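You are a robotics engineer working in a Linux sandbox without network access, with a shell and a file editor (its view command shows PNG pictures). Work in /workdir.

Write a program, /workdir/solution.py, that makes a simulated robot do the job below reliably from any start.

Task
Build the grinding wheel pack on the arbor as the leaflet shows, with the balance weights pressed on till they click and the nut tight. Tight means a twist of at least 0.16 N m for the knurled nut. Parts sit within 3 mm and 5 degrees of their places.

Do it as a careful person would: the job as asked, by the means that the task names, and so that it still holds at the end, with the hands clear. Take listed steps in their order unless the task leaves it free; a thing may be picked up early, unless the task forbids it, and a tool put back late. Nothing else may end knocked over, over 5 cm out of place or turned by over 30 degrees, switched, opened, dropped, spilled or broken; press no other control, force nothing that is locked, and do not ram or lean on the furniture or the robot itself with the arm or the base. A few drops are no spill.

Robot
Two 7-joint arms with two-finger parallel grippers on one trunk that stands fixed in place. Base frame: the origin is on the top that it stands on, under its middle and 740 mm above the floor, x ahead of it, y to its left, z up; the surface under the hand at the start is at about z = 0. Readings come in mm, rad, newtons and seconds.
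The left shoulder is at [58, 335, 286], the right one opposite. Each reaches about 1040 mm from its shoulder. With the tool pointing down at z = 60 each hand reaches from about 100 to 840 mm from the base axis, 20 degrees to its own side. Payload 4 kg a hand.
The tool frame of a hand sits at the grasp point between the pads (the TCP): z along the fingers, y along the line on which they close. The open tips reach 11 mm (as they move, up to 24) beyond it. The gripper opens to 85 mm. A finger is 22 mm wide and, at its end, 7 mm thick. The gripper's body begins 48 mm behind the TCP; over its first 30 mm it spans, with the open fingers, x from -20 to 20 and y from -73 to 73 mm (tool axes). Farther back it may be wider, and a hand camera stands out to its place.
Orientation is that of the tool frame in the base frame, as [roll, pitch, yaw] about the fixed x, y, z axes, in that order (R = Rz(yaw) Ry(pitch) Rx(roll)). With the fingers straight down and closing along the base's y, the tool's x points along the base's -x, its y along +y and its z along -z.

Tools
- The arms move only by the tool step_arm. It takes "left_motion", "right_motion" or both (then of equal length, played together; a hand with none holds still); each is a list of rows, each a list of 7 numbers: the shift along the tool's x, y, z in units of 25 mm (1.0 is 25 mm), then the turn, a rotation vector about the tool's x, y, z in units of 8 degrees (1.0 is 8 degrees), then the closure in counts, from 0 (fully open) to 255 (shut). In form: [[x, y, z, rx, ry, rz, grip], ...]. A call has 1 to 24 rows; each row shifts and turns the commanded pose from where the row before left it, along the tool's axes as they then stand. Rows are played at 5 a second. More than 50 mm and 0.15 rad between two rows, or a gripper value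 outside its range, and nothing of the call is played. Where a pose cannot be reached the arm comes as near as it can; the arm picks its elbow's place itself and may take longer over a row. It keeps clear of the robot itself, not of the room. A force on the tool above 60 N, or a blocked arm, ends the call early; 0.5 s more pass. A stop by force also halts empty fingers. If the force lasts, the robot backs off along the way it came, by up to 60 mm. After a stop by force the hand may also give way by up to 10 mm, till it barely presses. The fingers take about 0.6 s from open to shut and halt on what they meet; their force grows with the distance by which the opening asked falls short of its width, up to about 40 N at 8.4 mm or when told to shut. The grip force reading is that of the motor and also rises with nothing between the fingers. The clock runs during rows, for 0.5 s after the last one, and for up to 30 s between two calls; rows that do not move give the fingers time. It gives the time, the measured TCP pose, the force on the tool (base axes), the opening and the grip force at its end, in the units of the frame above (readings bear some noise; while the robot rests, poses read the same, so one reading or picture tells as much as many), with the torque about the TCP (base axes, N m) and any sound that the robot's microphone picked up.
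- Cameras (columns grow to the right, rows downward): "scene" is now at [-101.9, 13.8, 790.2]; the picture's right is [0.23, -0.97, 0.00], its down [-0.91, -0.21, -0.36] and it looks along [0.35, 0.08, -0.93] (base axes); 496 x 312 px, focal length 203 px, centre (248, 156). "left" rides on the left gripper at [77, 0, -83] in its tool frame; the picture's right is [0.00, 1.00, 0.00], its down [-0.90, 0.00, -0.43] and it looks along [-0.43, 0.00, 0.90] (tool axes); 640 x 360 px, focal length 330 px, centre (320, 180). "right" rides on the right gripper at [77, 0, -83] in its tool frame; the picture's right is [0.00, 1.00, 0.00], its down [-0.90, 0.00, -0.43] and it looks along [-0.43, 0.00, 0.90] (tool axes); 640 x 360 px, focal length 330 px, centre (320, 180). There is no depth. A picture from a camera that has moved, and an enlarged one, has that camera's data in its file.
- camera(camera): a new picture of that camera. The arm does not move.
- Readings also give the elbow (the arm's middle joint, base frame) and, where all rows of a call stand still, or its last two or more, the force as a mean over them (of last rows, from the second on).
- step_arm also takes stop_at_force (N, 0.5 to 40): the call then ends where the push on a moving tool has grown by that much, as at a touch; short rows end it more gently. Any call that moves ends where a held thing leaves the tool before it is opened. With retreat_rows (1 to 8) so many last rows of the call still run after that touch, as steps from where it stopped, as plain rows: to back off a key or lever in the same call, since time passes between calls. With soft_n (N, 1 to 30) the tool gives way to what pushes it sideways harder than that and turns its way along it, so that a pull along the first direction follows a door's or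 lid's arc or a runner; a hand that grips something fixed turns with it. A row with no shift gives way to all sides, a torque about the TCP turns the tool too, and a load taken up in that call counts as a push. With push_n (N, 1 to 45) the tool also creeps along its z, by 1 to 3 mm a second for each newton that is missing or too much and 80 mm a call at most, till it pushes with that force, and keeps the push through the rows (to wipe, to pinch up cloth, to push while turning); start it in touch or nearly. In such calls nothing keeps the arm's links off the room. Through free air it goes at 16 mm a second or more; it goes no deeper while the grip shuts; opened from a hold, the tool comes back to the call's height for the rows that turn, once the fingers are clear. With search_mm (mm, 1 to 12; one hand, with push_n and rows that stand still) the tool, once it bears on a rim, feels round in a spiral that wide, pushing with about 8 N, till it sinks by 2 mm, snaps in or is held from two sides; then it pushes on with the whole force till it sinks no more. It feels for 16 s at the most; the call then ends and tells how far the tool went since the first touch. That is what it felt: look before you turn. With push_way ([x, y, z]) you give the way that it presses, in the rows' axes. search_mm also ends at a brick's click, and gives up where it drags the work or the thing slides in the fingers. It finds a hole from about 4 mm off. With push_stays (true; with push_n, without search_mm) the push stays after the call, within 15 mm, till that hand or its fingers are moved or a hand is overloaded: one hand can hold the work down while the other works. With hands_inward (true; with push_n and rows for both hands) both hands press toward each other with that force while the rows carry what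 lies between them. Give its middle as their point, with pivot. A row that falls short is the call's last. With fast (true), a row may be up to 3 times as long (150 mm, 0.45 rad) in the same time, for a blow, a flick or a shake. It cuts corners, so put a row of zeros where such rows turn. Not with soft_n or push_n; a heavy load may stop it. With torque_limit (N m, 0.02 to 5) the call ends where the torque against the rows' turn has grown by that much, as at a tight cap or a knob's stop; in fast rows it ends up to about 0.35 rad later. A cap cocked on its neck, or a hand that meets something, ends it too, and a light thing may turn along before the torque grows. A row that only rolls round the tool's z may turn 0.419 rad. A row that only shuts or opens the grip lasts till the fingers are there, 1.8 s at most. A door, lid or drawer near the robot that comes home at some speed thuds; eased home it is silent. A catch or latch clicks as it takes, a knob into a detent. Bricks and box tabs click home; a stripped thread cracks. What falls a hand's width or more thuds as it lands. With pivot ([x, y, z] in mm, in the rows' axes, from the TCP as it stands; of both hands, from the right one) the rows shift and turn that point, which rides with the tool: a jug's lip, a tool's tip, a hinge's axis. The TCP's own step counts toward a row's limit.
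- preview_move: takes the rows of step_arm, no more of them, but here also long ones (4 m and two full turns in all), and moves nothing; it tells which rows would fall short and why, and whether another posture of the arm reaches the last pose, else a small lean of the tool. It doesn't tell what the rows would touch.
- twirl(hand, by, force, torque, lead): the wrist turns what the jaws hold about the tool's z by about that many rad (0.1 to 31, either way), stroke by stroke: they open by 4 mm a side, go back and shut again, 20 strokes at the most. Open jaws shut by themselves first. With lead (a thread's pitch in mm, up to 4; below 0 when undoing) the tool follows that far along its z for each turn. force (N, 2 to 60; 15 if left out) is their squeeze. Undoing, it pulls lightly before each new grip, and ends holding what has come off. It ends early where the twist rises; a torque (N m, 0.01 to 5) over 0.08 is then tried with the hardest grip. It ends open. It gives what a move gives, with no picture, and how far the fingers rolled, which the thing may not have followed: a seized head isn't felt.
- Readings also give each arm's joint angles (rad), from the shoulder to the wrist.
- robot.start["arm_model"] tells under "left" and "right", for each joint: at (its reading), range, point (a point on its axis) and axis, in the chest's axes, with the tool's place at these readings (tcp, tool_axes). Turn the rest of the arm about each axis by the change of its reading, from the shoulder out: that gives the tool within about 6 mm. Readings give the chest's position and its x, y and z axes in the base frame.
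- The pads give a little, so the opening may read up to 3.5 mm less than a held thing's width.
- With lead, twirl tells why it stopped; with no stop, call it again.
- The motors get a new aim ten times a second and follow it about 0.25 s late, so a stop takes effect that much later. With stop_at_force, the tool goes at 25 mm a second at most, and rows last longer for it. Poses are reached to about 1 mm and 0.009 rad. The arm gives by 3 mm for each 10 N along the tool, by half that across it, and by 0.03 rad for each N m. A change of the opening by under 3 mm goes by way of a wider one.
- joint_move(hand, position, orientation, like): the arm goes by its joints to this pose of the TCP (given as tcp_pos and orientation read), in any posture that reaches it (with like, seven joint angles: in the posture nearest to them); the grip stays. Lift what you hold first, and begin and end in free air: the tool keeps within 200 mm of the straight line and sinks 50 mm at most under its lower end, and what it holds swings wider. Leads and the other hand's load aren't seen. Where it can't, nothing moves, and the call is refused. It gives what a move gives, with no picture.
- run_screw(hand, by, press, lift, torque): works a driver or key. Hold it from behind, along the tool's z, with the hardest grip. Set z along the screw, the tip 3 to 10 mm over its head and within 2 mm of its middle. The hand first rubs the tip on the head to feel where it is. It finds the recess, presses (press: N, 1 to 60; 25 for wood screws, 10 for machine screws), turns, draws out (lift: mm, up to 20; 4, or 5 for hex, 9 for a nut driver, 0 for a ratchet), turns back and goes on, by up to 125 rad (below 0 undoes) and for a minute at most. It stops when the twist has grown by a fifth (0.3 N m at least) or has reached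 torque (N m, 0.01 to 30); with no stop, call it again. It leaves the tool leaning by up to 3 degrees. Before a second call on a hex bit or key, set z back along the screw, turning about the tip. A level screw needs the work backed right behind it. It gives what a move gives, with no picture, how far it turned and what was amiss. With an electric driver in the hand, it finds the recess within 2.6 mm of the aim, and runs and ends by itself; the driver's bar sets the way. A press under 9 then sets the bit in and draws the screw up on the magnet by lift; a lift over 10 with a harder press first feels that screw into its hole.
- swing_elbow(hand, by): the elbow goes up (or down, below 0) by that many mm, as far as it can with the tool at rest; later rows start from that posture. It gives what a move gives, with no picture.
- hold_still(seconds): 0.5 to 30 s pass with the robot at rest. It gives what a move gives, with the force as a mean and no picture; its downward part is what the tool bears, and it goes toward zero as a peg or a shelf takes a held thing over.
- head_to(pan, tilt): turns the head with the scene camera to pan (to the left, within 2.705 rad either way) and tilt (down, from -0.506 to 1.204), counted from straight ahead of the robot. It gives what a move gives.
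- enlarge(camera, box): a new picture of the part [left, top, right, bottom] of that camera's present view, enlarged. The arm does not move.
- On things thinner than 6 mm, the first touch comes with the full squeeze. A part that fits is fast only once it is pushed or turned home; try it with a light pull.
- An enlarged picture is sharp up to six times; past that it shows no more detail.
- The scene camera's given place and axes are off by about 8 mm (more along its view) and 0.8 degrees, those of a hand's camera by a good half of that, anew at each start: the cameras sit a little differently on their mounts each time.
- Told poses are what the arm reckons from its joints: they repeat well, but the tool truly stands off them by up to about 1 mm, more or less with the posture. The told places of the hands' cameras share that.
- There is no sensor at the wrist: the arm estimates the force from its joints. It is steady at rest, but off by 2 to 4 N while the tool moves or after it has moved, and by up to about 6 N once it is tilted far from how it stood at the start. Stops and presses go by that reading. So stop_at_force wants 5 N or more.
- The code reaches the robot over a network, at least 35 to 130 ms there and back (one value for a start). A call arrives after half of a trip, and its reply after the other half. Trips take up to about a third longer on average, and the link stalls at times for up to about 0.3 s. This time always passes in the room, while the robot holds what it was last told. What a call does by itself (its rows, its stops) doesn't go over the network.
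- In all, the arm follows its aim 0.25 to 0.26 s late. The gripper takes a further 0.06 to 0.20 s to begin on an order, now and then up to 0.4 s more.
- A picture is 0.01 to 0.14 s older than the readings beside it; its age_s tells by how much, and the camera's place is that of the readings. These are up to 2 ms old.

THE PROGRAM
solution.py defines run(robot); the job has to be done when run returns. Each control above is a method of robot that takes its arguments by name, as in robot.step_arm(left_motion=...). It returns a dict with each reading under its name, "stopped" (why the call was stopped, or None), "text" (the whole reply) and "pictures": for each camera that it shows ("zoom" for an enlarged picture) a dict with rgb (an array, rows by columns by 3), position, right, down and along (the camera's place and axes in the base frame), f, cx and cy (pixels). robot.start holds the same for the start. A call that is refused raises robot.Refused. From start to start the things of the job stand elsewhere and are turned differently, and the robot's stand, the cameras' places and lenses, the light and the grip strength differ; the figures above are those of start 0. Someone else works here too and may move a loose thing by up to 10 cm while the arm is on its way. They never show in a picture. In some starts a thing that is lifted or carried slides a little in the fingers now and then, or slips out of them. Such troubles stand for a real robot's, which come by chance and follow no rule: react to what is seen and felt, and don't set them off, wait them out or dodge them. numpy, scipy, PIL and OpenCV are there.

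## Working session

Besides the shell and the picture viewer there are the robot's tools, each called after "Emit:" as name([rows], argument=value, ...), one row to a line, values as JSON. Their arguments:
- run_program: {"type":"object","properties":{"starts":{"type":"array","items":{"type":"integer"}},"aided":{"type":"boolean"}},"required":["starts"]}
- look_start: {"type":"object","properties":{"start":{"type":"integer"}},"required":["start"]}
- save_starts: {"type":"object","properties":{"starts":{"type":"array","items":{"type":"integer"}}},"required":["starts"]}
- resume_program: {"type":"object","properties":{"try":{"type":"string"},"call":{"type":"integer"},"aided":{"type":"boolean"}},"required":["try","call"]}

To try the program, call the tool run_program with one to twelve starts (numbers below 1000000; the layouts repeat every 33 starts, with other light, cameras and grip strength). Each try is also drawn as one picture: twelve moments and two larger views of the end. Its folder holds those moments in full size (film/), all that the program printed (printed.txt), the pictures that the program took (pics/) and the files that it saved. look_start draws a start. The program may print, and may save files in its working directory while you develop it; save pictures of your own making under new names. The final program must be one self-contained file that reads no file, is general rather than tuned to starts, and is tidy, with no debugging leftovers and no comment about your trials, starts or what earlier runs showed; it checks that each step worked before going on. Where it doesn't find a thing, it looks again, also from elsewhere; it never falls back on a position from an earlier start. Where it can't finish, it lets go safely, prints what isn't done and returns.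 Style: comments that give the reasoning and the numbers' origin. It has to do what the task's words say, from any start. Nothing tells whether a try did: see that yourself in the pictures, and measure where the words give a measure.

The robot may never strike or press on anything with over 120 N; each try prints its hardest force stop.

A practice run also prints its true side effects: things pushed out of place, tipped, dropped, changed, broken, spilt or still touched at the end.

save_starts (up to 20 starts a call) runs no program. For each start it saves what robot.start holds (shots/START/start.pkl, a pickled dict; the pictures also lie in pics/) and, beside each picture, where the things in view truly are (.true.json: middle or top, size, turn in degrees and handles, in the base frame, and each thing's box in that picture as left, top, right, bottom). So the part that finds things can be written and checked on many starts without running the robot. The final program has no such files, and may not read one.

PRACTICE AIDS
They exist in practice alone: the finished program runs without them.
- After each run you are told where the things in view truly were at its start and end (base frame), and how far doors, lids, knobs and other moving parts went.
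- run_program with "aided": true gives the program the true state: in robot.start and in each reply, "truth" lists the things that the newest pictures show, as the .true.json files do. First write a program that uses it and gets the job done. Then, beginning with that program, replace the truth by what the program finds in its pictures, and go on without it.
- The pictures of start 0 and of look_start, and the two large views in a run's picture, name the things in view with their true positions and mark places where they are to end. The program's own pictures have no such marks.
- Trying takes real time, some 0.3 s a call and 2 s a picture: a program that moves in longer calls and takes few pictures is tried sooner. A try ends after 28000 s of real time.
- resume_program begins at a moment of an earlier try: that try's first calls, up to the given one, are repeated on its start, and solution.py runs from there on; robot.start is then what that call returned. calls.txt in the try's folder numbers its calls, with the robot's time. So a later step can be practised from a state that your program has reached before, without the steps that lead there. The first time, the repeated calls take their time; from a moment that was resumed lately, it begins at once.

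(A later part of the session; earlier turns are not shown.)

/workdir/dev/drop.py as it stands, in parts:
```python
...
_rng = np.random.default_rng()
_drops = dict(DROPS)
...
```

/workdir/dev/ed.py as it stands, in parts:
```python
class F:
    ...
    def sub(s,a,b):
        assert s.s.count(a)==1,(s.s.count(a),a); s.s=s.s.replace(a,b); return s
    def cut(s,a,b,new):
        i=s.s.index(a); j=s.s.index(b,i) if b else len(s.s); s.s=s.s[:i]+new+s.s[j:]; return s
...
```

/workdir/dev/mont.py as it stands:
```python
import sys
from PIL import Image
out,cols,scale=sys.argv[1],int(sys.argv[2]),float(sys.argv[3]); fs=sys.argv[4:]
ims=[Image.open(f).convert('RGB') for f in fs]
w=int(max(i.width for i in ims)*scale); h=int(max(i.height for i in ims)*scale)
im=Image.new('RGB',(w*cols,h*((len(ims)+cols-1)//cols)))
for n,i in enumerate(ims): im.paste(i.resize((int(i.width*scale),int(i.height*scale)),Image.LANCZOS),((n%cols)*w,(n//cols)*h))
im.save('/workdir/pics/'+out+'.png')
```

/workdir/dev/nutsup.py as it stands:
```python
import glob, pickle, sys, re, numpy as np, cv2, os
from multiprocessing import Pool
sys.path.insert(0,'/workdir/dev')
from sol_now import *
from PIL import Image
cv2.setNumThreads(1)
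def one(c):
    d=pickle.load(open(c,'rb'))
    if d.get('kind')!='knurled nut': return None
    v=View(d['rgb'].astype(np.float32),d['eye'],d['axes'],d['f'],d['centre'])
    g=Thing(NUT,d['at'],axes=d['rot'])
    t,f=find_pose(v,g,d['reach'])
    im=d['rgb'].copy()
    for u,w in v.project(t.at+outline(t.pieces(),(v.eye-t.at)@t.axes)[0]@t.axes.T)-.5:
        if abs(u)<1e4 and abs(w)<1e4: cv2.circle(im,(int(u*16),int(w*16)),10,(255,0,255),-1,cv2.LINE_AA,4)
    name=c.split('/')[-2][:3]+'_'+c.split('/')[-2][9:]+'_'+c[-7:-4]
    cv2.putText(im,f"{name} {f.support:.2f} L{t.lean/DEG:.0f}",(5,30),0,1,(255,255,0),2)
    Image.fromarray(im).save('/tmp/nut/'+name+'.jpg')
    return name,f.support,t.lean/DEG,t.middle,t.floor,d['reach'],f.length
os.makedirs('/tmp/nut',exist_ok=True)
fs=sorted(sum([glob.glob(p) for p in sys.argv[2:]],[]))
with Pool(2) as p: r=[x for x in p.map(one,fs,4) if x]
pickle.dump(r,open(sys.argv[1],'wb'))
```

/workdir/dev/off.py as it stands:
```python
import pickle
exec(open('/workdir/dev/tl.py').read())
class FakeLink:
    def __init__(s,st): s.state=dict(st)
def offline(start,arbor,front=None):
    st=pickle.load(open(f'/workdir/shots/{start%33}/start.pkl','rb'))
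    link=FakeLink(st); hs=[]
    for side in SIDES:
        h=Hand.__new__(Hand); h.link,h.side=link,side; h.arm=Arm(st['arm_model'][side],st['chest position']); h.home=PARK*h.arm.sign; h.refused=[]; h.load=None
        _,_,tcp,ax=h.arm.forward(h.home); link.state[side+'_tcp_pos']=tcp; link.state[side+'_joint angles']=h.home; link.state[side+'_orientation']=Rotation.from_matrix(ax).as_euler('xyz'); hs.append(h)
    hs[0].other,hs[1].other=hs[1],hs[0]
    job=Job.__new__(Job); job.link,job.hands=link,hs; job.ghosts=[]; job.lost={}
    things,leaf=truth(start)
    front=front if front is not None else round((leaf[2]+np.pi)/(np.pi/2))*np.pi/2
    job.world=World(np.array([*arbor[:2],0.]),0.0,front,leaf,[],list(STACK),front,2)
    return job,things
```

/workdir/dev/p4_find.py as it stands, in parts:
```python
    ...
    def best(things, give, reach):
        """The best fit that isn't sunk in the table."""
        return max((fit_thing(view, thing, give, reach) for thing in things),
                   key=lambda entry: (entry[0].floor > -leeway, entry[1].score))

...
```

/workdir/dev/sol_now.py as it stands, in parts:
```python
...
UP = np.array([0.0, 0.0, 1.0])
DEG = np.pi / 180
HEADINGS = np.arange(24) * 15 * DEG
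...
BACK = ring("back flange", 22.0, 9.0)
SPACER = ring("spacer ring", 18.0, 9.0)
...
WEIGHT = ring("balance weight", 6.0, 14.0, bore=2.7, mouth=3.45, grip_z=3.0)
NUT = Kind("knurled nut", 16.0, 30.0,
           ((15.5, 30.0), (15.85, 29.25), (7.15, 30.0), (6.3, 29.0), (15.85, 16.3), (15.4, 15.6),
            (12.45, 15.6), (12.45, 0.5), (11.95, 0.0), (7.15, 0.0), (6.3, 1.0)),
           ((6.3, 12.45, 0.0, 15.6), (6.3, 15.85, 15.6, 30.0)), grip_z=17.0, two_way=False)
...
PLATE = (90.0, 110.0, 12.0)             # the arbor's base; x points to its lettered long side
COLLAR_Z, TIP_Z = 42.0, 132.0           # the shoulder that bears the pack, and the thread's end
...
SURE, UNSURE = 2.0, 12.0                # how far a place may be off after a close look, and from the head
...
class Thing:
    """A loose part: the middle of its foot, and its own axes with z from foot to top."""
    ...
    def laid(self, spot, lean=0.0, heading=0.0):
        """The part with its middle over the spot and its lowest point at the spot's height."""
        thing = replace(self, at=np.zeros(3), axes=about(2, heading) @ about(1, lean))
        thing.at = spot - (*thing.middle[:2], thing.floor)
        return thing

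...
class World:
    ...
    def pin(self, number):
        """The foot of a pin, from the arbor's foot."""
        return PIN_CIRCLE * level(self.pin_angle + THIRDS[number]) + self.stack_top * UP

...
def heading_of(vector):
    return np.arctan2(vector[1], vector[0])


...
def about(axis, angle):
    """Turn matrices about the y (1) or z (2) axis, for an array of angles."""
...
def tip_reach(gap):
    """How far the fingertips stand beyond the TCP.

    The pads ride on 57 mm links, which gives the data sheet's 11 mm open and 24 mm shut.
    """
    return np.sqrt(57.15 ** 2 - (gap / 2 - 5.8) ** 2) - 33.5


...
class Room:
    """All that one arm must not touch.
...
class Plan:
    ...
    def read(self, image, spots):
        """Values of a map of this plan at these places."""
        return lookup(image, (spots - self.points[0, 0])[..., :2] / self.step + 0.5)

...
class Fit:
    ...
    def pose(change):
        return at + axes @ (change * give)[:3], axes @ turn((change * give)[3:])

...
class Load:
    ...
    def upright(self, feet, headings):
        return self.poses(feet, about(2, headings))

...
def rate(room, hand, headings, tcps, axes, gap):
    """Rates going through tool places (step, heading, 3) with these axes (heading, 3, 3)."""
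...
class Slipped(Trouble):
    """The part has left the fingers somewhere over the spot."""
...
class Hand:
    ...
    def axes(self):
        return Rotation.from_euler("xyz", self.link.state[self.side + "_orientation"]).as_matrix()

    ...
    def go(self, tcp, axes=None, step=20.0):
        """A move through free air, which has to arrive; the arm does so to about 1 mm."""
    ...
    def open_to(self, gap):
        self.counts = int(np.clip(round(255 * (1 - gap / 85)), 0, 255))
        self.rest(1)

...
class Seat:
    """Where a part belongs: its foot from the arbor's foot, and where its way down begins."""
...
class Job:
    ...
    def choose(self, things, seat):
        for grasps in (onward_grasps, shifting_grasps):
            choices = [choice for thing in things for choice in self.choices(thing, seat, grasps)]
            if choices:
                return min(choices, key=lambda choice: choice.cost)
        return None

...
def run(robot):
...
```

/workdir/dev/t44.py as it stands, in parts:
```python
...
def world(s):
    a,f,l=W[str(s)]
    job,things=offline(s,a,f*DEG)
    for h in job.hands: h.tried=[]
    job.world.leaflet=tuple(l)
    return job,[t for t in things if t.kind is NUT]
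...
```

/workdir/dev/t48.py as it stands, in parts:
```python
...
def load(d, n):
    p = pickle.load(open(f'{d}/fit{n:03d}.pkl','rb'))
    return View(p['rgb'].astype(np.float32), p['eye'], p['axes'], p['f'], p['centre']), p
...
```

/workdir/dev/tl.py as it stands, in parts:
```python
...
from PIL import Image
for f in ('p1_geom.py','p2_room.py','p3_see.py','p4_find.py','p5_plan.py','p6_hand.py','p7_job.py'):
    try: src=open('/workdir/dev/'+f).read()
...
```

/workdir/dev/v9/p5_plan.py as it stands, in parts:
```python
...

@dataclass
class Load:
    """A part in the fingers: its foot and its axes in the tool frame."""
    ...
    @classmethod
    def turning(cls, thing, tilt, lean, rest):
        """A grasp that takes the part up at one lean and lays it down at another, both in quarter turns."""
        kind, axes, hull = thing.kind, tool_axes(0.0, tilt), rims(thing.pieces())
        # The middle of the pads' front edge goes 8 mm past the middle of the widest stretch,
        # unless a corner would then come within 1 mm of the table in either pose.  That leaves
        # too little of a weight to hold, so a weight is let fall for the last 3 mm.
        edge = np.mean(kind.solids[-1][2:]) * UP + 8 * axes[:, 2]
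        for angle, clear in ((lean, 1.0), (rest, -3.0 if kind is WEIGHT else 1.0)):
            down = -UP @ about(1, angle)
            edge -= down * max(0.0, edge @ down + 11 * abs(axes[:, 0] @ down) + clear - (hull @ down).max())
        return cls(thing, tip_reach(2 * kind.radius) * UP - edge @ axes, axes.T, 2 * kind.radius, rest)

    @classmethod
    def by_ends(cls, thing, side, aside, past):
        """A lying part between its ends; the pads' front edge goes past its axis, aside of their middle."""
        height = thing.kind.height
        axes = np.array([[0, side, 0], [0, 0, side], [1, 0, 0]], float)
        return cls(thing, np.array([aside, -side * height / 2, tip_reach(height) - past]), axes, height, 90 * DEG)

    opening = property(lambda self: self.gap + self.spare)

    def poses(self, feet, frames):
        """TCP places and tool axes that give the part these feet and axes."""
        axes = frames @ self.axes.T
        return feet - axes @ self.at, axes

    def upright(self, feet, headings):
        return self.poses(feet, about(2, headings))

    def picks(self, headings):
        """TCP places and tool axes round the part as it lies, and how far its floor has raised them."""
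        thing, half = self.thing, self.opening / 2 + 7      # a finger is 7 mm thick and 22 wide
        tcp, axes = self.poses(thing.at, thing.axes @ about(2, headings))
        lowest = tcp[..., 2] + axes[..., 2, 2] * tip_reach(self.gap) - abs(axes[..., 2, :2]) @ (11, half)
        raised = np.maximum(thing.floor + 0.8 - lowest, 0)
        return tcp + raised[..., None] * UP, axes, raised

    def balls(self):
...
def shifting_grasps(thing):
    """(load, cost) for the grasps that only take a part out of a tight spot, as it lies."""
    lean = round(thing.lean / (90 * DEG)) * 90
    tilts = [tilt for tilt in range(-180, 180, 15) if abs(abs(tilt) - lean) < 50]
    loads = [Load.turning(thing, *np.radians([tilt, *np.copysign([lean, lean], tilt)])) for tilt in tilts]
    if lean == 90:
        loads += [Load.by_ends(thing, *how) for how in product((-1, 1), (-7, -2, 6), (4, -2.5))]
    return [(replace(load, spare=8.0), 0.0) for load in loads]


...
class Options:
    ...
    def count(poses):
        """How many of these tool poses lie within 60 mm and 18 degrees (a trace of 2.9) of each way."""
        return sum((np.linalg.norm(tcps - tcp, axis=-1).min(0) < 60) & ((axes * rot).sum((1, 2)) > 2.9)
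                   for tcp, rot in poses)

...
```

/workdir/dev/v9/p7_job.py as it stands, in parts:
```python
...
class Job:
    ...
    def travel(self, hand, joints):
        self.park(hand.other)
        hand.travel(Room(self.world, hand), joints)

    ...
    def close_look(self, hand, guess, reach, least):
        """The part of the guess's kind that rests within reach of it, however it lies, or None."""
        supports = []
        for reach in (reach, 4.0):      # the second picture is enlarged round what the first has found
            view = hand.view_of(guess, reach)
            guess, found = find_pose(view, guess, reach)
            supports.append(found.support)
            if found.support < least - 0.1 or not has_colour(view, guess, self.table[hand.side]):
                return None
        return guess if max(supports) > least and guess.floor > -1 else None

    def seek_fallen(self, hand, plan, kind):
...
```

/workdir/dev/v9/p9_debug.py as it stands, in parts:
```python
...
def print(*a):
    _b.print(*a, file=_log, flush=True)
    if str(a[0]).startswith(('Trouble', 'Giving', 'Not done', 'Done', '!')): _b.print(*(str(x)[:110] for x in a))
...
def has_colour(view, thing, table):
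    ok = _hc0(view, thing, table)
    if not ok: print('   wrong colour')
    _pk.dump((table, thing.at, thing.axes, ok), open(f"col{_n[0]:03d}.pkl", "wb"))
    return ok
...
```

View /workdir/pics/nutlie.png

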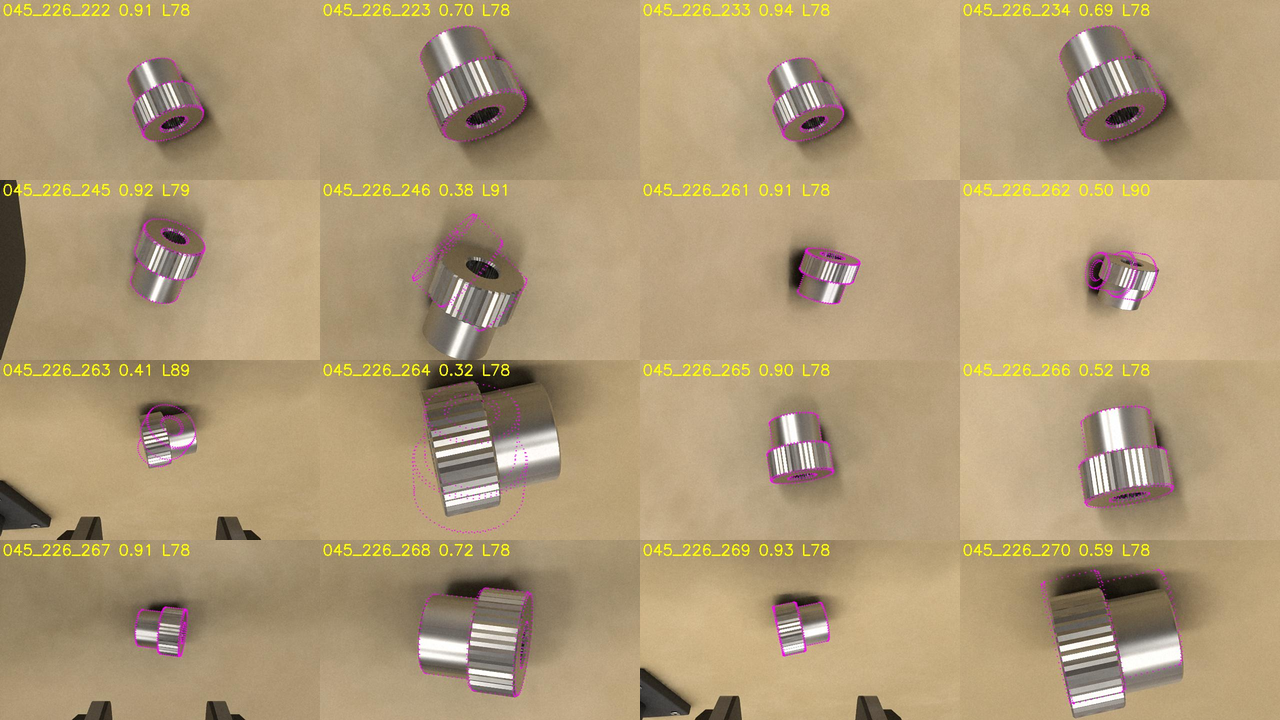

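```bash
cd /workdir; time OMP_NUM_THREADS=1 OPENBLAS_NUM_THREADS=1 timeout 560 python3 dev/nutsup.py /tmp/b.pkl 'runs/04[015]*/fit*.pkl' 'runs/03[5789]*/fit*.pkl'
python3 - <<'E'
import pickle,subprocess,numpy as np
r=pickle.load(open('/tmp/b.pkl','rb'))
r1=[x for x in r if x[5]>4]
print(len(r1), np.histogram([x[1] for x in r1],np.arange(0,1.05,.05))[0])
r2=[x for x in r if x[5]<=4]
print(len(r2), np.histogram([x[1] for x in r2],np.arange(0,1.05,.05))[0])
sel=sorted([x for x in r1 if 0.55<x[1]<0.86],key=lambda x:x[1])
print(len(sel))
subprocess.run(['python3','/workdir/dev/mont.py','nutlie','6','0.333']+['/tmp/nut/'+x[0]+'.jpg' for x in sel[:48]])
E
```

```text
192 [ 0  8  6  2  0  2  5 13 11 24  8  5  4  3  1  3  6 34 49  8]
141 [ 0  0  0  0  0  1  7  7 13  9  5  3  1  7 29 24 20 13  2  0]
26
real	4m56.795s
user	8m28.401s
sys	0m47.735s
```

View /workdir/pics/nutlie.png

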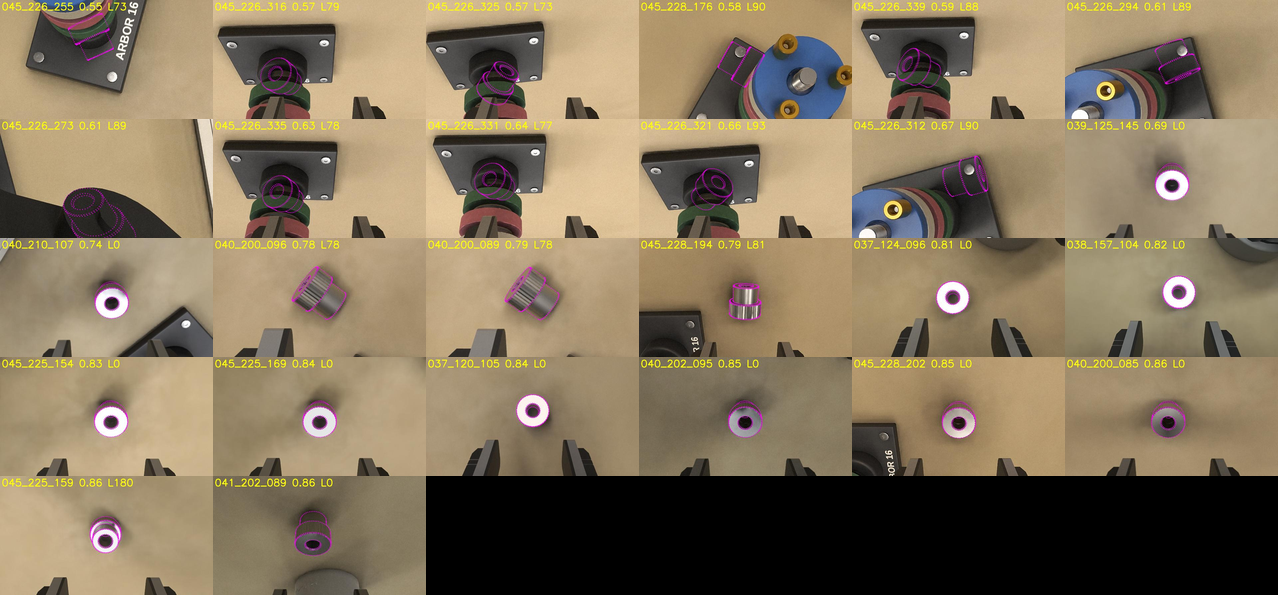

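```bash
cd /workdir; python3 - <<'E'
import glob,re,numpy as np,collections,subprocess
d=collections.defaultdict(list)
for lg in sorted(glob.glob('runs/0[34]*/log.txt')):
    L=open(lg).read().split('\n')
    for i,l in enumerate(L):
        m=re.match(r'\s+pose(\d+) sup ([\d.]+) n \d+ ([a-z ]+)\*? mid .* lean (\d+) head .* reach (\d+)',l)
        if m and int(m[5])>4 and 'wrong colour' not in L[i+1]:
            nxt=re.match(r'\s+pose(\d+) sup ([\d.]+) n \d+ ([a-z ]+)\*? mid .* lean (\d+) head .* reach 4$',L[i+1])
            if nxt: d[m[3],int(nxt[4]) not in (0,180)].append((max(float(m[2]),float(nxt[2])),lg.replace('log.txt','fit%s.jpg'%nxt[1])))
print(np.arange(.3,1.05,.05).round(2))
for k in sorted(d): print(k,len(d[k]),np.histogram([x[0] for x in d[k]],np.arange(.3,1.06,.05))[0])
sel=sorted([x for k in d if k[1] and k[0]!='knurled nut' for x in d[k] if x[0]<0.8])
for x in sel[:36]: print(x[0],x[1][5:],end=' | ')
subprocess.run(['python3','/workdir/dev/mont.py','nutlie','6','0.333']+[x[1] for x in sel[:36]])
E
```

```text
[0.3  0.35 0.4  0.45 0.5  0.55 0.6  0.65 0.7  0.75 0.8  0.85 0.9  0.95
 1.  ]
('back flange', False) 133 [  0   0   0   0   0   0   0   0   0   0   0   0   4 123   6]
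('back flange', True) 1 [0 0 0 0 0 0 0 0 0 0 0 0 0 1 0]
('balance flange', False) 113 [ 0  0  0  0  0  0  0  0  0  0  4  3 35 70  1]
('balance flange', True) 1 [0 0 0 0 0 0 0 0 0 0 0 1 0 0 0]
('balance weight', False) 441 [  0   0   0   0   1   0   2   1   1   0   5  22  44 324  41]
('balance weight', True) 97 [ 0  0  0  1  4  3  1  3  1  3  4 10 25 42  0]
('cream wheel', False) 116 [ 0  0  1  1  0  1  1  3  7  5 11 24 50 12  0]
('cream wheel', True) 2 [0 0 0 0 0 0 0 0 0 0 0 0 0 0 0]
('green wheel', False) 121 [  0   0   0   0   0   0   0   0   0   0   0   0   8 108   5]
('knurled nut', False) 152 [ 0  0  1  2  2  0  1  1  4  3 17 57 57  6  1]
('knurled nut', True) 64 [ 0  1  4 15 11  5  6  3  0  1  2  1  8  7  0]
('pink wheel', False) 116 [ 0  0  0  0  0  0  0  0  0  0  2 25 77 12  0]
('spacer ring', False) 229 [ 0  0  0  0  0  0  0  3 12 10 15 33 61 90  5]
0.21 036_start121/fit052.jpg | 0.24 043_start220/fit059.jpg | 0.45 043_start217/fit108.jpg | 0.52 030_start1/fit101.jpg | 0.52 043_start217/fit098.jpg | 0.52 043_start217/fit106.jpg | 0.53 030_start1/fit095.jpg | 0.56 030_start1/fit110.jpg | 0.56 030_start32/fit100.jpg | 0.59 043_start217/fit096.jpg | 0.6 043_start217/fit110.jpg | 0.66 036_start113/fit102.jpg | 0.66 039_start146/fit129.jpg | 0.68 045_start226/fit106.jpg | 0.72 045_start225/fit080.jpg | 0.77 045_start226/fit099.jpg | 0.77 045_start228/fit069.jpg | 0.79 032_start40/fit161.jpg | 
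```

View /workdir/pics/nutlie.png

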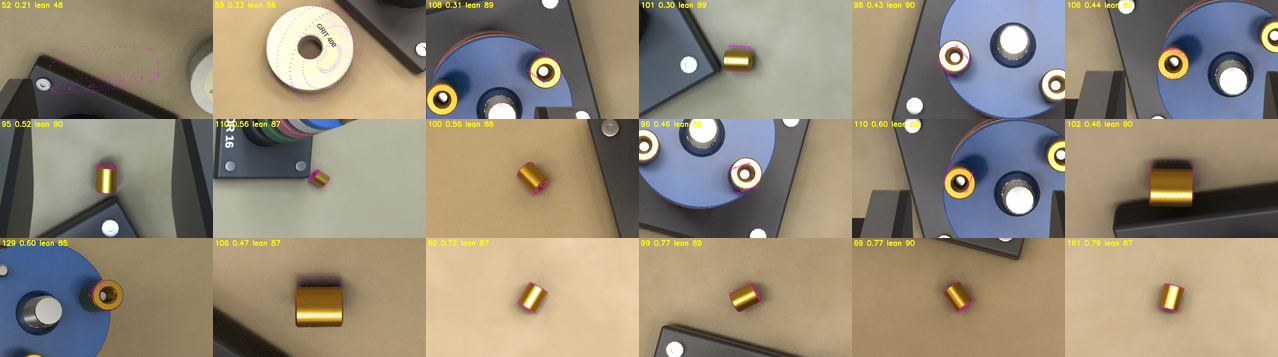

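```bash
cd /workdir/dev; ls -t *.py | head -20; cat p6_hand.py
```

```text
nutsup.py
sol_now.py
p4_find.py
bright.py
final_candidate_1.py
p7_job.py
drop.py
t49.py
e57.py
p9_debug.py
turn.py
p6_hand.py
e56.py
t48.py
t47.py
e55.py
t46.py
e54.py
t45.py
t44.py


# ---------------------------------------------------------------------------------------
# A hand with its arm and camera
# ---------------------------------------------------------------------------------------

class Slipped(Trouble):
    """The part has left the fingers somewhere over the spot."""

    def __init__(self, kind, spot):
        super().__init__(f"the {kind.name} slipped out of the fingers")
        self.kind, self.spot = kind, spot


class Declined(Trouble):
    """The robot would not carry out a call."""


class Link:
    """Passes calls to the robot and keeps its latest readings."""

    def __init__(self, robot):
        self.robot, self.state = robot, robot.start
        self.clicks = 0         # counted over all calls, as a catch may take a moment after the push

    def __call__(self, tool, **arguments):
        try:
            reply = getattr(self.robot, tool)(**arguments)
        except self.robot.Refused as refusal:
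            raise Declined(f"{tool} was refused: {refusal}") from None
        self.clicks += "snap" in str(reply.get("heard"))
        if "left_tcp_pos" in reply:
            self.state = reply
        return reply

    def picture(self, camera):
        return self("camera", camera=camera)["pictures"][camera]

    def enlarged(self, camera, wide, low, high):
        """The picture of at least the pixel box low to high of that camera's wide view."""
        size = wide.size * np.clip(((high - low) / wide.size).max(), 1 / 6, 1)      # sharp up to six times
        corner = ((low + high - size) / 2).clip(0, wide.size - size)
        box = [float(v) for v in (*corner, *(corner + size))]
        return self("enlarge", camera=camera, box=box)["pictures"]["zoom"]


class Hand:
    def __init__(self, link, side):
        self.link, self.side = link, side
        self.arm = Arm(link.state["arm_model"][side], link.state["chest position"])
        self.home = PARK * self.arm.sign
        self.other = None
        self.lens = link.state["pictures"][side]
        self.mount = fit_mount(self.lens, self.gap)
        self.counts = 0
        self.load = None
        self.refused = []       # tool poses that the arm could not take
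        self.tried = []         # those of each pick and seating in the present step

    tcp = property(lambda self: np.array(self.link.state[self.side + "_tcp_pos"], float))
    joints = property(lambda self: np.array(self.link.state[self.side + "_joint angles"], float))
    gap = property(lambda self: float(self.link.state[self.side + "_finger_gap"]))

    @property
    def axes(self):
        return Rotation.from_euler("xyz", self.link.state[self.side + "_orientation"]).as_matrix()

    @property
    def foot(self):
        """Where the foot of the held part is."""
        return self.tcp + self.axes @ self.load.at

    @property
    def parked(self):
        return np.linalg.norm(self.tcp - self.arm.forward(self.home)[2]) < 20

    def act(self, tool, **arguments):
        start, reply = self.tcp, self.link(tool, **arguments)
        # The pads give by up to 3.5 mm; a smaller opening than that means empty fingers.
        if self.load and self.gap < self.load.gap - 5:
            kind, self.load = self.load.thing.kind, None
            raise Slipped(kind, (start + self.tcp) / 2 * (1, 1, 0))
        return reply

    def rows(self, rows, **options):
        rows = [[*(float(v) for v in row), self.counts] for row in rows]
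        return self.act("step_arm", **{self.side + "_motion": rows}, **options)

    def rest(self, count=3, **options):
        return self.rows(np.zeros((count, 6)), **options)

    def move(self, tcp, axes=None, step=20.0, **options):
        """Goes in a straight line, step mm to a row; tells whether it met something."""
        start, shift = self.axes, tcp - self.tcp
        spin = np.zeros(3) if axes is None else Rotation.from_matrix(start.T @ axes).as_rotvec()
        n = int(max(np.linalg.norm(shift) / step, np.linalg.norm(spin) / 0.1)) + 1
        # A row counts in units of 25 mm and 8 degrees, and a call takes 24 of them.
        rows = [[*(shift / n @ start @ turn(spin * i / n) / 25), *(spin / n / (8 * DEG))] for i in range(n)]
        for i in range(0, n, 24):
            if self.rows(rows[i:i + 24], **options)["stopped"]:
                return True
        return False

    def go(self, tcp, axes=None, step=20.0):
        """A move through free air, which has to arrive; the arm does so to about 1 mm."""
        met = self.move(tcp, axes, step)
        if not met and np.linalg.norm(self.tcp - tcp) > 2.5:
            met = self.move(tcp, axes, step)    # after a press the rows start from an aim that lay off
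        if met or np.linalg.norm(self.tcp - tcp) > 5:
            self.refused.append((tcp, self.axes if axes is None else axes))
            raise Trouble(f"the {self.side} hand did not get where it was sent")

    def open_to(self, gap):
        self.counts = int(np.clip(round(255 * (1 - gap / 85)), 0, 255))
        self.rest(1)

    def twirl(self, by, torque, **options):
        """Turns what stands between the fingers; tells whether the twist rose to that torque."""
        reply = self.act("twirl", hand=self.side, by=float(by), torque=torque, **options)
        self.counts = int(255 * (1 - self.gap / 85))
        return "torque" in str(reply["stopped"])

    def travel(self, room, goal):
        balls = self.load.balls() if self.load else finger_balls(self.gap)
        path = route(room, self.joints, goal, balls)
        if path is None:
            # Either end may be at fault: the next attempt shuns this goal and starts with more room.
            self.refused.append(self.arm.forward(goal)[2:])
            places = self.tcp + 30 * np.vstack([UP, UP + level(HEADINGS)])
            self.move(places[room.hand_clearance(places, self.axes, balls).argmax()])
            raise Trouble(f"the {self.side} arm has no free way")
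        self.follow(path)

    def follow(self, path):
        for via in path:
            for joints in legs(self.arm, self.joints, via):
                self.swing(joints)

    def swing(self, joints, halvings=3):
        """One joint move.  Near a straight wrist the robot finds its way only over short ones."""
        _, _, tcp, axes = self.arm.forward(joints)
        try:
            reply = self.act("joint_move", hand=self.side, position=tcp.tolist(), like=joints.tolist(),
                             orientation=Rotation.from_matrix(axes).as_euler("xyz").tolist())
        except Declined:
            if halvings == 0:
                self.refused.append((tcp, axes))
                raise
            self.swing((self.joints + joints) / 2, halvings - 1)
            self.swing(joints, halvings - 1)
            return
        if reply["stopped"]:
            raise Trouble(f"the {self.side} arm was stopped: {reply['stopped']}")

    @property
    def camera_pose(self):
        """From the TCP and the measured mount: the told place is off by several mm."""
        return self.tcp + self.axes @ self.mount.at, self.axes @ self.mount.axes

    def view(self, points=None, border=6.0):
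        """A picture, enlarged round the points with a border of so many mm if they are given."""
        eye, axes = self.camera_pose
        if points is None:
            return View.of(self.link.picture(self.side), eye, axes)
        wide = View.of(self.lens, eye, axes)
        points = points.reshape(-1, 3)
        pixels = wide.project(points)
        extra = border * wide.f / np.linalg.norm(points - eye, axis=1).min()
        picture = self.link.enlarged(self.side, wide, pixels.min(0) - extra, pixels.max(0) + extra)
        return View.of(picture, eye, axes)

    def view_of(self, thing, reach):
        """A picture of all the space that a part may fill, however it lies."""
        size = np.hypot(thing.kind.radius, thing.kind.height / 2)
        return self.view(thing.middle + size * np.vstack([level(HEADINGS), UP, -UP]), reach + 2)

    def sees(self, points):
        """Which of the points the fingers leave in the camera's view."""
        balls = finger_balls(self.gap)
        middles = self.tcp + balls[:, None, :3] @ self.axes.T
        return (rod_distance(middles, self.camera_pose[0], points) > balls[:, 3:]).all(0)

    def measure(self, pieces, at, axes, give, reach, screens=(), past_fingers=False, spins=(0.0,)):
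        """Fits pieces that are expected at this pose, or spun about its z, in a picture enlarged round them."""
        def model(eye):
            points, tangents = outline(pieces, eye, screens)
            seen = self.sees(at + points @ axes.T) if past_fingers else slice(None)
            return points[seen], tangents[seen]

        starts, edges = axes @ about(2, spins), outline(pieces, (self.camera_pose[0] - at) @ axes, screens)[0]
        view = self.view(at + edges @ np.swapaxes(starts, 1, 2), reach + 2)
        found = better_fit(*(fit(view, model, at, start, give, reach) for start in starts))
        if reach > 8:   # a long search treats the shape as flat, so a short one from its result follows
            found = better_fit(found, fit(view, model, found.at * (1, 1, 0) + at * UP, axes, give, 4.0))
        return found
```

```bash
cd /workdir/dev; cat t49.py | head -70
```

```text
import re,glob,pickle,sys,numpy as np
np.set_printoptions(precision=2,suppress=True)
def vec(s): return np.array([float(x) for x in s.replace(',',' ').split()])
for group in (['034','036','037'],['040','041','042','043']):
    rows=[]
    for f in sorted(sum((glob.glob(f'runs/{g}_*/log.txt') for g in group),[])):
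        L=open(f).read().split('\n'); blocks=[]; cur=None
        for l in L:
            if l.startswith('Next'):
                cur=[l]; blocks.append(cur)
            elif cur is not None: cur.append(l)
        for k,b in enumerate([b for b in blocks if b[0].startswith('Next: put on') and 'nut' not in b[0]]):
            fits=[(i,l) for i,l in enumerate(b) if l.startswith('   fit')]
            i10=[i for i,l in enumerate(b) if "'stop_at_force': 10" in l]
            if not i10: continue
            i10=i10[0]
            before=[l for i,l in fits if i<i10]
            at=lambda l: vec(re.search(r' at \[(.*?)\]',l)[1])
            pk=[j for j,l in enumerate(before) if abs(at(l)[2])<4 and j>0 and at(before[j-1])[2]>100]
            if not pk: continue
            aside=at(before[pk[-1]-1]); pack=at(before[pk[-1]]); u=(pack-aside)[:2]; u/=np.linalg.norm(u); v=np.array([-u[1],u[0]])
            held=at(before[-1]); fin=at(fits[-1][1])
            if not 35<fin[2]<115: continue
            e=(held-fin)[:2]
            t0=vec(re.search(r'\[(\S+, \S+, \S+)\] F',[l for l in b[:i10] if l.startswith('  #')][-1])[1]); t1=vec(re.search(r'\[(\S+, \S+, \S+)\] F',b[i10])[1])
            state=2 if any('stopped short' in l for l in b) else 1 if any("'stop_at_force': 15" in l for l in b) else 0
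            tilt=float(re.search(r'tilt (\S+)',[l for l in b if l.startswith('   plan')][-1])[1])
            dz=float(re.search(r'moved \[(.*?)\]',before[-1])[1].split()[2])
            rows.append((e@u,e@v,state,k,tilt,(t1-t0)[:2]@u,(t1-t0)[:2]@v,t1[2],dz))
    r=np.array(rows); print(group,len(r))
    for s in (0,1,2):
        q=r[r[:,2]==s]
        if len(q): print('  state',s,len(q),'mean',q[:,:2].mean(0),'sd',q[:,:2].std(0),'hand shift',q[:,5:7].mean(0),q[:,5:7].std(0))
    print('  by disc',[r[r[:,3]==k,0].mean().round(2) for k in range(7)],'by tilt',{t:(int((r[:,4]==t).sum()),r[r[:,4]==t,0].mean().round(2),int((r[r[:,4]==t,2]>0).sum())) for t in np.unique(r[:,4])})
    print(r[r[:,2]>0][:,[0,1,2,3,4,5,6,7]])
```

```bash
cd /workdir/dev; ls ../shots | head -50 | tr '\n' ' '; grep -l "shifting_grasps\|\.choose(" t*.py | tail -3; grep -h "world" ../runs/043*/log.txt ../runs/045*/log.txt | cut -c1-120 | head -20
```

```text
0 1 10 11 12 13 14 15 16 17 18 19 2 20 21 22 23 24 25 26 27 28 29 3 30 31 32 4 5 6 7 8 9 t44.py
t45.py
t46.py
   world [ 230.83 -184.43    0.  ] front 180.1 leaflet [ 532.33 -261.43    0.03] mounts [np.float64(0.91), np.float64(0.
   world [578.36 -21.11   0.  ] front 270.2 leaflet [526.28 256.56   1.59] mounts [np.float64(0.96), np.float64(0.92)]
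   world [521.05  19.78   0.  ] front 90.1 leaflet [ 583.69 -269.33   -1.49] mounts [np.float64(1.0), np.float64(0.93)]
   world [479.8  -19.04   0.  ] front 269.9 leaflet [461.86 268.65   1.37] mounts [np.float64(0.91), np.float64(0.92)]
   world [579.47 -19.27   0.  ] front 270.0 leaflet [565.91 292.73   1.68] mounts [np.float64(0.94), np.float64(0.92)]
   world [280.71 -78.7    0.  ] front 179.9 leaflet [ 579.46 -144.7     0.17] mounts [np.float64(0.91), np.float64(0.94)
   world [ 281.95 -180.      0.  ] front 179.8 leaflet [ 553.03 -218.09   -0.08] mounts [np.float64(0.87), np.float64(0.
   world [518.38  18.58   0.  ] front 90.0 leaflet [ 494.13 -282.67   -1.73] mounts [np.float64(0.97), np.float64(0.95)]
   world [278.94 -83.19   0.  ] front 179.9 leaflet [ 591.47 -133.46   -0.08] mounts [np.float64(0.96), np.float64(0.96)
   world [575.27 -19.39   0.  ] front 270.1 leaflet [488.27 267.11   1.69] mounts [np.float64(0.93), np.float64(0.94)]
   world [582.62 -20.29   0.  ] front 269.9 leaflet [492.45 282.63   1.43] mounts [np.float64(0.97), np.float64(0.89)]
   world [ 226.   -181.86    0.  ] front 180.0 leaflet [ 513.09 -207.68    0.06] mounts [np.float64(0.92), np.float64(0.
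   world [582.58 -19.52   0.  ] front 269.9 leaflet [492.21 283.61   1.43] mounts [np.float64(0.97), np.float64(0.89)]
   world [481.47 -19.96   0.  ] front 270.0 leaflet [497.22 271.17   1.51] mounts [np.float64(0.9), np.float64(0.95)]
   world [481.98 -18.76   0.  ] front 269.9 leaflet [435.23 294.13   1.56] mounts [np.float64(0.88), np.float64(0.92)]
   world [577.57 -17.93   0.  ] front 269.9 leaflet [459.23 264.65   1.47] mounts [np.float64(0.95), np.float64(0.92)]
   world [479.8 -19.2   0. ] front 270.1 leaflet [443.38 275.8    1.59] mounts [np.float64(0.94), np.float64(0.92)]
   world [574.63 -22.58   0.  ] front 270.1 leaflet [606.55 220.75   1.55] mounts [np.float64(0.9), np.float64(0.97)]
   world [479.24 -19.03   0.  ] front 270.1 leaflet [438.8  292.97   1.75] mounts [np.float64(0.95), np.float64(1.0)]
   world [ 279.55 -228.4     0.  ] front 179.9 leaflet [ 566.48 -140.83    0.05] mounts [np.float64(0.9), np.float64(0.9
```

```bash
cd /workdir/dev; cat t46.py | head -50
```

```text
__name__='x'
exec(open('/workdir/dev/t44.py').read())
tot=0;bad=0;ng=0
for s in (0,1,2,5,7,9,14,16,20,25,32):
    job,nut=world(s); rng=np.random.default_rng(s); b=0
    for t in cases(job,30,rng):
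        job.world.loose=nut+[t]
        seat=Seat(WEIGHT,job.world.pin(2),job.world.stack_top+13)
        if job.choose([t],seat): continue
        tot+=1; t0=time.time()
        sw=min(job.sweeps(t),key=lambda s:s.cost,default=None); dt=time.time()-t0
        if sw is None: bad+=1; print(s,(t.middle-job.world.arbor)[:2].round(),'NONE'); continue
        g=sw.goal-job.world.arbor; loc=abs(g@about(2,job.world.front)); on=loc[0]<45 and loc[1]<55
        t2=t.laid(sw.goal*(1,1,0)+12*on*UP,t.lean,heading_of(t.axes[:,2])); job.world.loose=nut+[t2]
        ok=job.choose([t2],seat) is not None; ng+=not ok
        if not ok or tot%6==0: print(s,(t.middle-job.world.arbor)[:2].round(),round(t.lean/DEG),sw.hand.side,'cost %.0f'%sw.cost,'->',g[:2].round(),'plate' if on else '','ok' if ok else 'STUCK','%.1fs'%dt)
print(tot,bad,ng)
```

```bash
cd /workdir/dev; cat t44.py | head -60
```

```text
exec(open('/workdir/dev/off.py').read())
import time
W=json.load(open('/workdir/dev/worlds.json'))
def world(s):
    a,f,l=W[str(s)]
    job,things=offline(s,a,f*DEG)
    for h in job.hands: h.tried=[]
    job.world.leaflet=tuple(l)
    return job,[t for t in things if t.kind is NUT]
def cases(job,n,rng):
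    w=job.world
    while n:
        p=rng.uniform(-1,1,2)*(43,53)
        if np.hypot(*p)<33.5: continue
        spot=w.arbor+about(2,w.front)@[*p,12]
        lean=rng.choice([0,90,90])*DEG
        t=Thing(WEIGHT,spot,SURE).laid(spot,lean,rng.uniform(0,6.28))
        if np.linalg.norm((t.hull-w.arbor)[:,:2],axis=1).min()<26: continue
        n-=1; yield t
if __name__=='__main__':
  if len(sys.argv)>1: exec(open(sys.argv[1]).read())
  tot=0;bad=[]
  for s in (0,1,2,5,7,9,14,16,20,25,32):
    job,nut=world(s); rng=np.random.default_rng(s); b=0
    for t in cases(job,30,rng):
        job.world.loose=nut+[t]
        seat=Seat(WEIGHT,job.world.pin(2),job.world.stack_top+13)
        c=job.choose([t],seat); tot+=1
        if c is None: b+=1; bad.append((s,(t.middle-job.world.arbor)[:2].round(),round(t.lean/DEG),round(heading_of(t.axes[:,2])/DEG)))
    print(s,b,flush=True)
  print(len(bad),tot)
  for x in bad: print(x)
```

```bash
cd /workdir/dev; head -12 off.py
cat > t50.py <<'E'
__name__='x'
exec(open('/workdir/dev/t44.py').read())
def edge_cases(job,n,rng,kind):
    w=job.world
    while n:
        side=rng.integers(4); ax=side%2; sg=1 if side<2 else -1
        lean=rng.choice([0,90,90])*DEG
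        head=w.front+(1-ax)*np.pi/2+(rng.uniform(0,6.28) if rng.random()<.5 else rng.normal(0,.1))
        t=Thing(kind,np.zeros(3),SURE).laid(np.zeros(3),lean,head)
        ext=(-sg*(t.hull@about(2,w.front))[:,ax]).max()
        p=np.zeros(3); p[ax]=sg*(PLATE[ax]/2+ext+rng.choice([0,0.5,1.5,3,5])); p[1-ax]=rng.uniform(-1,1)*PLATE[1-ax]/2
        n-=1; yield t.laid(w.arbor+about(2,w.front)@p,lean,head),p
kind=NUT if 'nut' in sys.argv else WEIGHT
res={0:[0,0],90:[0,0]}; t0=time.time(); bad=[]
for s in (0,1,2,5,7,9,14,16,20,25,32):
    job,nut=world(s); rng=np.random.default_rng(s)
    if kind is NUT: job.world.weights=3
    for t,p in edge_cases(job,24,rng,kind):
        job.world.loose=[t]
        seat=Seat(WEIGHT,job.world.pin(2),job.world.stack_top+13) if kind is WEIGHT else Seat(NUT,job.world.stack_top*UP,TIP_Z+5)
        c=job.choose([t],seat); k=round(t.lean/DEG); res[k][1]+=1
        if c is None: res[k][0]+=1; bad.append((s,p[:2].round(),k,round((heading_of(t.axes[:,2])-job.world.front)/DEG)%180))
print(res,time.time()-t0)
if '-v' in sys.argv:
    for b in bad[:40]: print(*b,end=' | ')
E
cd /workdir; export OMP_NUM_THREADS=1 OPENBLAS_NUM_THREADS=1; (python3 dev/t50.py -v > /tmp/w.txt &  python3 dev/t50.py nut -v > /tmp/n.txt; wait); cat /tmp/w.txt; echo; cat /tmp/n.txt
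```

```text
import pickle
exec(open('/workdir/dev/tl.py').read())
class FakeLink:
    def __init__(s,st): s.state=dict(st)
def offline(start,arbor,front=None):
    st=pickle.load(open(f'/workdir/shots/{start%33}/start.pkl','rb'))
    link=FakeLink(st); hs=[]
    for side in SIDES:
        h=Hand.__new__(Hand); h.link,h.side=link,side; h.arm=Arm(st['arm_model'][side],st['chest position']); h.home=PARK*h.arm.sign; h.refused=[]; h.load=None
        _,_,tcp,ax=h.arm.forward(h.home); link.state[side+'_tcp_pos']=tcp; link.state[side+'_joint angles']=h.home; link.state[side+'_orientation']=Rotation.from_matrix(ax).as_euler('xyz'); hs.append(h)
    hs[0].other,hs[1].other=hs[1],hs[0]
    job=Job.__new__(Job); job.link,job.hands=link,hs; job.ghosts=[]; job.lost={}
{0: [72, 90], 90: [52, 174]} 48.75821805000305
0 [57.  5.] 90 95 | 0 [  4. -67.] 90 131 | 0 [51. 19.] 0 0 | 0 [-10.  61.] 0 0 | 0 [30. 64.] 90 44 | 0 [  3. -62.] 0 0 | 0 [56. 48.] 90 174 | 0 [ 4. 66.] 0 0 | 1 [  4. -63.] 90 3 | 1 [56. 32.] 0 90 | 1 [-9. 61.] 0 90 | 1 [ -1. -61.] 0 90 | 1 [ 4. 66.] 0 90 | 1 [-35. -62.] 0 90 | 1 [13. 61.] 0 90 | 1 [54. 33.] 0 90 | 1 [34. 64.] 0 90 | 1 [ 13. -62.] 0 90 | 1 [-16. -69.] 90 135 | 1 [ 56. -26.] 90 53 | 1 [ 56. -13.] 90 138 | 1 [-27. -66.] 0 90 | 2 [  9. -62.] 0 90 | 2 [35. 66.] 90 124 | 2 [-8. 62.] 90 14 | 2 [  9. -64.] 90 65 | 2 [51. -5.] 0 90 | 2 [-18. -61.] 0 90 | 2 [-26.  66.] 90 53 | 2 [ 37. -64.] 90 41 | 2 [ 6. 68.] 90 75 | 5 [52. 52.] 90 83 | 5 [-25.  61.] 0 0 | 5 [-52. -19.] 0 0 | 5 [-5. 65.] 90 54 | 5 [-54.  33.] 0 0 | 5 [51. 50.] 90 94 | 5 [ 54. -31.] 0 0 | 5 [-54.  33.] 0 0 | 5 [ 2. 62.] 0 0 | 
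{0: [1, 90], 90: [10, 174]} 43.880250692367554
1 [  4. -73.] 90 3 | 1 [-16. -82.] 90 135 | 1 [-27. -76.] 0 90 | 5 [62. 50.] 90 94 | 7 [16. 72.] 90 1 | 14 [68. 28.] 90 101 | 14 [64. 55.] 90 119 | 14 [27. 82.] 90 141 | 14 [68. 47.] 90 109 | 20 [-61.   4.] 90 179 | 32 [66. 16.] 90 105 | 
```

```bash
cd /workdir/dev
PYTHONPATH=. python3 - <<'E'
from ed import F
with F('p5_plan.py') as f:
    f.sub('''    def turning(cls, thing, tilt, lean, rest):''','''    def turning(cls, thing, tilt, lean, rest, past=8.0, aside=0.0):''')
    f.sub('''        # The middle of the pads' front edge goes 8 mm past the middle of the widest stretch,
''','''        # The middle of the pads' front edge goes so far past and aside of the widest stretch's middle,
''')
    f.sub('''        edge = np.mean(kind.solids[-1][2:]) * UP + 8 * axes[:, 2]
''','''        edge = np.mean(kind.solids[-1][2:]) * UP + axes @ (aside, 0, past)
''')
    f.sub('''    opening = property(lambda self: self.gap + self.spare)
''','''    opening = property(lambda self: self.gap + self.spare)

    @property
    def covered(self):
        """How many mm of its widest stretch a grasp across the part has on the pads."""
        low, high = self.thing.kind.solids[-1][2:]
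        x, _, z = (self.at + np.arange(low + 0.25, high, 0.5)[:, None] * self.axes[:, 2]).T
        # A pad's corners are rounded by 5.3 mm; its outermost 0.5 mm don't count.
        outside = np.hypot((abs(x) - 5.7).clip(0), (z - tip_reach(self.gap) + 5.3).clip(0))
        return 0.5 * np.sum(outside < 4.8)
''')
    f.cut('''    tilts = [tilt for tilt in range(-180, 180, 15) if abs(abs(tilt) - lean) < 50]''','''@dataclass
class Options:''','''    tilts = [tilt for tilt in range(-180, 180, 15) if abs(abs(tilt) - lean) < 65]
    loads = [Load.turning(thing, *np.radians([tilt, *np.copysign([lean, lean], tilt)]), past, aside)
             for tilt, past, aside in product(tilts, (8, 4, 1, -2), (-6, 0, 6))]
    # Beside the plate only the pads' tips may fit round it, but the more of it they cover the better.
    grasps = [(load, 60 / load.covered) for load in loads if load.covered >= 4]
    if lean == 90:
        grasps += [(Load.by_ends(thing, *how), 5.0) for how in product((-1, 1), (-7, -2, 6), (4, -2.5))]
    return [(replace(load, spare=8.0), cost) for load, cost in grasps]


''')
E
sed -n '/^def shifting_grasps/,/^class Options/p' p5_plan.py; head -5 tl.py
cd /workdir; export OMP_NUM_THREADS=1 OPENBLAS_NUM_THREADS=1; (python3 dev/t50.py -v > /tmp/w.txt &  python3 dev/t50.py nut -v > /tmp/n.txt; wait); cat /tmp/w.txt; echo; cat /tmp/n.txt
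```

```text
def shifting_grasps(thing):
    """(load, cost) for the grasps that only take a part out of a tight spot, as it lies."""
    lean = round(thing.lean / (90 * DEG)) * 90
    tilts = [tilt for tilt in range(-180, 180, 15) if abs(abs(tilt) - lean) < 65]
    loads = [Load.turning(thing, *np.radians([tilt, *np.copysign([lean, lean], tilt)]), past, aside)
             for tilt, past, aside in product(tilts, (8, 4, 1, -2), (-6, 0, 6))]
    # Beside the plate only the pads' tips may fit round it, but the more of it they cover the better.
    grasps = [(load, 60 / load.covered) for load in loads if load.covered >= 4]
    if lean == 90:
        grasps += [(Load.by_ends(thing, *how), 5.0) for how in product((-1, 1), (-7, -2, 6), (4, -2.5))]
    return [(replace(load, spare=8.0), cost) for load, cost in grasps]


@dataclass
class Options:
import pickle, json, sys, glob
from PIL import Image
for f in ('p1_geom.py','p2_room.py','p3_see.py','p4_find.py','p5_plan.py','p6_hand.py','p7_job.py'):
    try: src=open('/workdir/dev/'+f).read()
    except FileNotFoundError: continue
{0: [10, 90], 90: [41, 174]} 279.714727640152
0 [57.  5.] 90 95 | 0 [  4. -67.] 90 131 | 0 [51. 19.] 0 0 | 0 [30. 64.] 90 44 | 1 [  4. -63.] 90 3 | 1 [ -1. -61.] 0 90 | 1 [-35. -62.] 0 90 | 1 [ 13. -62.] 0 90 | 1 [-16. -69.] 90 135 | 1 [ 56. -26.] 90 53 | 1 [ 56. -13.] 90 138 | 1 [-27. -66.] 0 90 | 2 [35. 66.] 90 124 | 2 [-8. 62.] 90 14 | 2 [-18. -61.] 0 90 | 2 [-26.  66.] 90 53 | 2 [ 37. -64.] 90 41 | 5 [52. 52.] 90 83 | 5 [-5. 65.] 90 54 | 5 [51. 50.] 90 94 | 5 [ 54. -31.] 0 0 | 5 [ 53. -43.] 90 109 | 7 [26. 63.] 90 172 | 7 [-27.  64.] 90 69 | 7 [-57. -26.] 90 29 | 7 [16. 63.] 90 1 | 7 [-18.  69.] 90 62 | 7 [40. 66.] 90 179 | 7 [17. 69.] 90 32 | 9 [-54.  10.] 90 158 | 14 [54. 16.] 90 163 | 14 [57. 28.]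 90 101 | 14 [-55. -34.] 90 26 | 14 [-54.  18.] 90 25 | 14 [40. 61.] 0 0 | 14 [54. 55.] 90 119 | 14 [27. 69.] 90 141 | 14 [56. 47.] 90 109 | 16 [-55.  13.] 90 124 | 16 [  5. -68.] 90 164 | 
{0: [0, 90], 90: [3, 174]} 308.80684328079224
1 [-16. -82.] 90 135 | 14 [68. 28.] 90 101 | 14 [68. 47.] 90 109 | 
```

```bash
cd /workdir/dev
PYTHONPATH=. python3 - <<'E'
from ed import F
with F('p7_job.py') as f:
    f.sub('''        return guess if max(supports) > least and guess.floor > -1 else None
''','''        if guess.kind in (BACK, SPACER, NUT):
            # Steel has no colour to vouch for it.  The plate's edges give an upright shape up to
            # half of its own, and the best of the many fallen poses two thirds.
            least = max(least, 0.7 if guess.lean else 0.5)
        return guess if max(supports) > least and guess.floor > -1 else None
''')
E
cat >> drop.py <<'E'
_edge = [_drops.pop('edge', 0)]
_line3 = Job.line_up
def _line4(self, hand, seat):
    if seat.kind is WEIGHT and _edge[0] > 0:
        w, load = self.world, hand.load
        for _ in range(30):
            side = _rng.integers(4); ax = side % 2; sg = 1 if side < 2 else -1
            p = np.array([0, 0, 12.0]); p[ax] = sg * (PLATE[ax] / 2 + _rng.uniform(7, 9)); p[1 - ax] = _rng.uniform(-.8, .8) * PLATE[1 - ax] / 2
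            foot = w.arbor + about(2, w.front) @ p
            tcp, axes = load.upright(np.array([foot + 50 * UP, foot + 2 * UP])[:, None] + np.zeros((24, 3)), HEADINGS)
            o = rate(Room(w, hand, 0.0, but=load.thing), hand, HEADINGS, tcp, axes, load.opening)
            if o.cost.min() < 12: break
        else:
            return _line3(self, hand, seat)
        _edge[0] -= 1
        heading, joints = o.best()
        self.travel(hand, joints)
        hand.go(*load.upright(foot, heading), step=8)
        hand.load = None
        hand.open_to(load.opening)
        hand.go(hand.tcp + 50 * UP)
        print(f"! left a weight beside the plate at {p.round()}")
        raise Slipped(seat.kind, foot * (1, 1, 0))
    return _line3(self, hand, seat)
Job.line_up = _line4
E
cd /workdir; dev/mkdrop.sh "{'edge':3,'knurled nut':2}" 0.9 0.25
```

```text
(no output)
```

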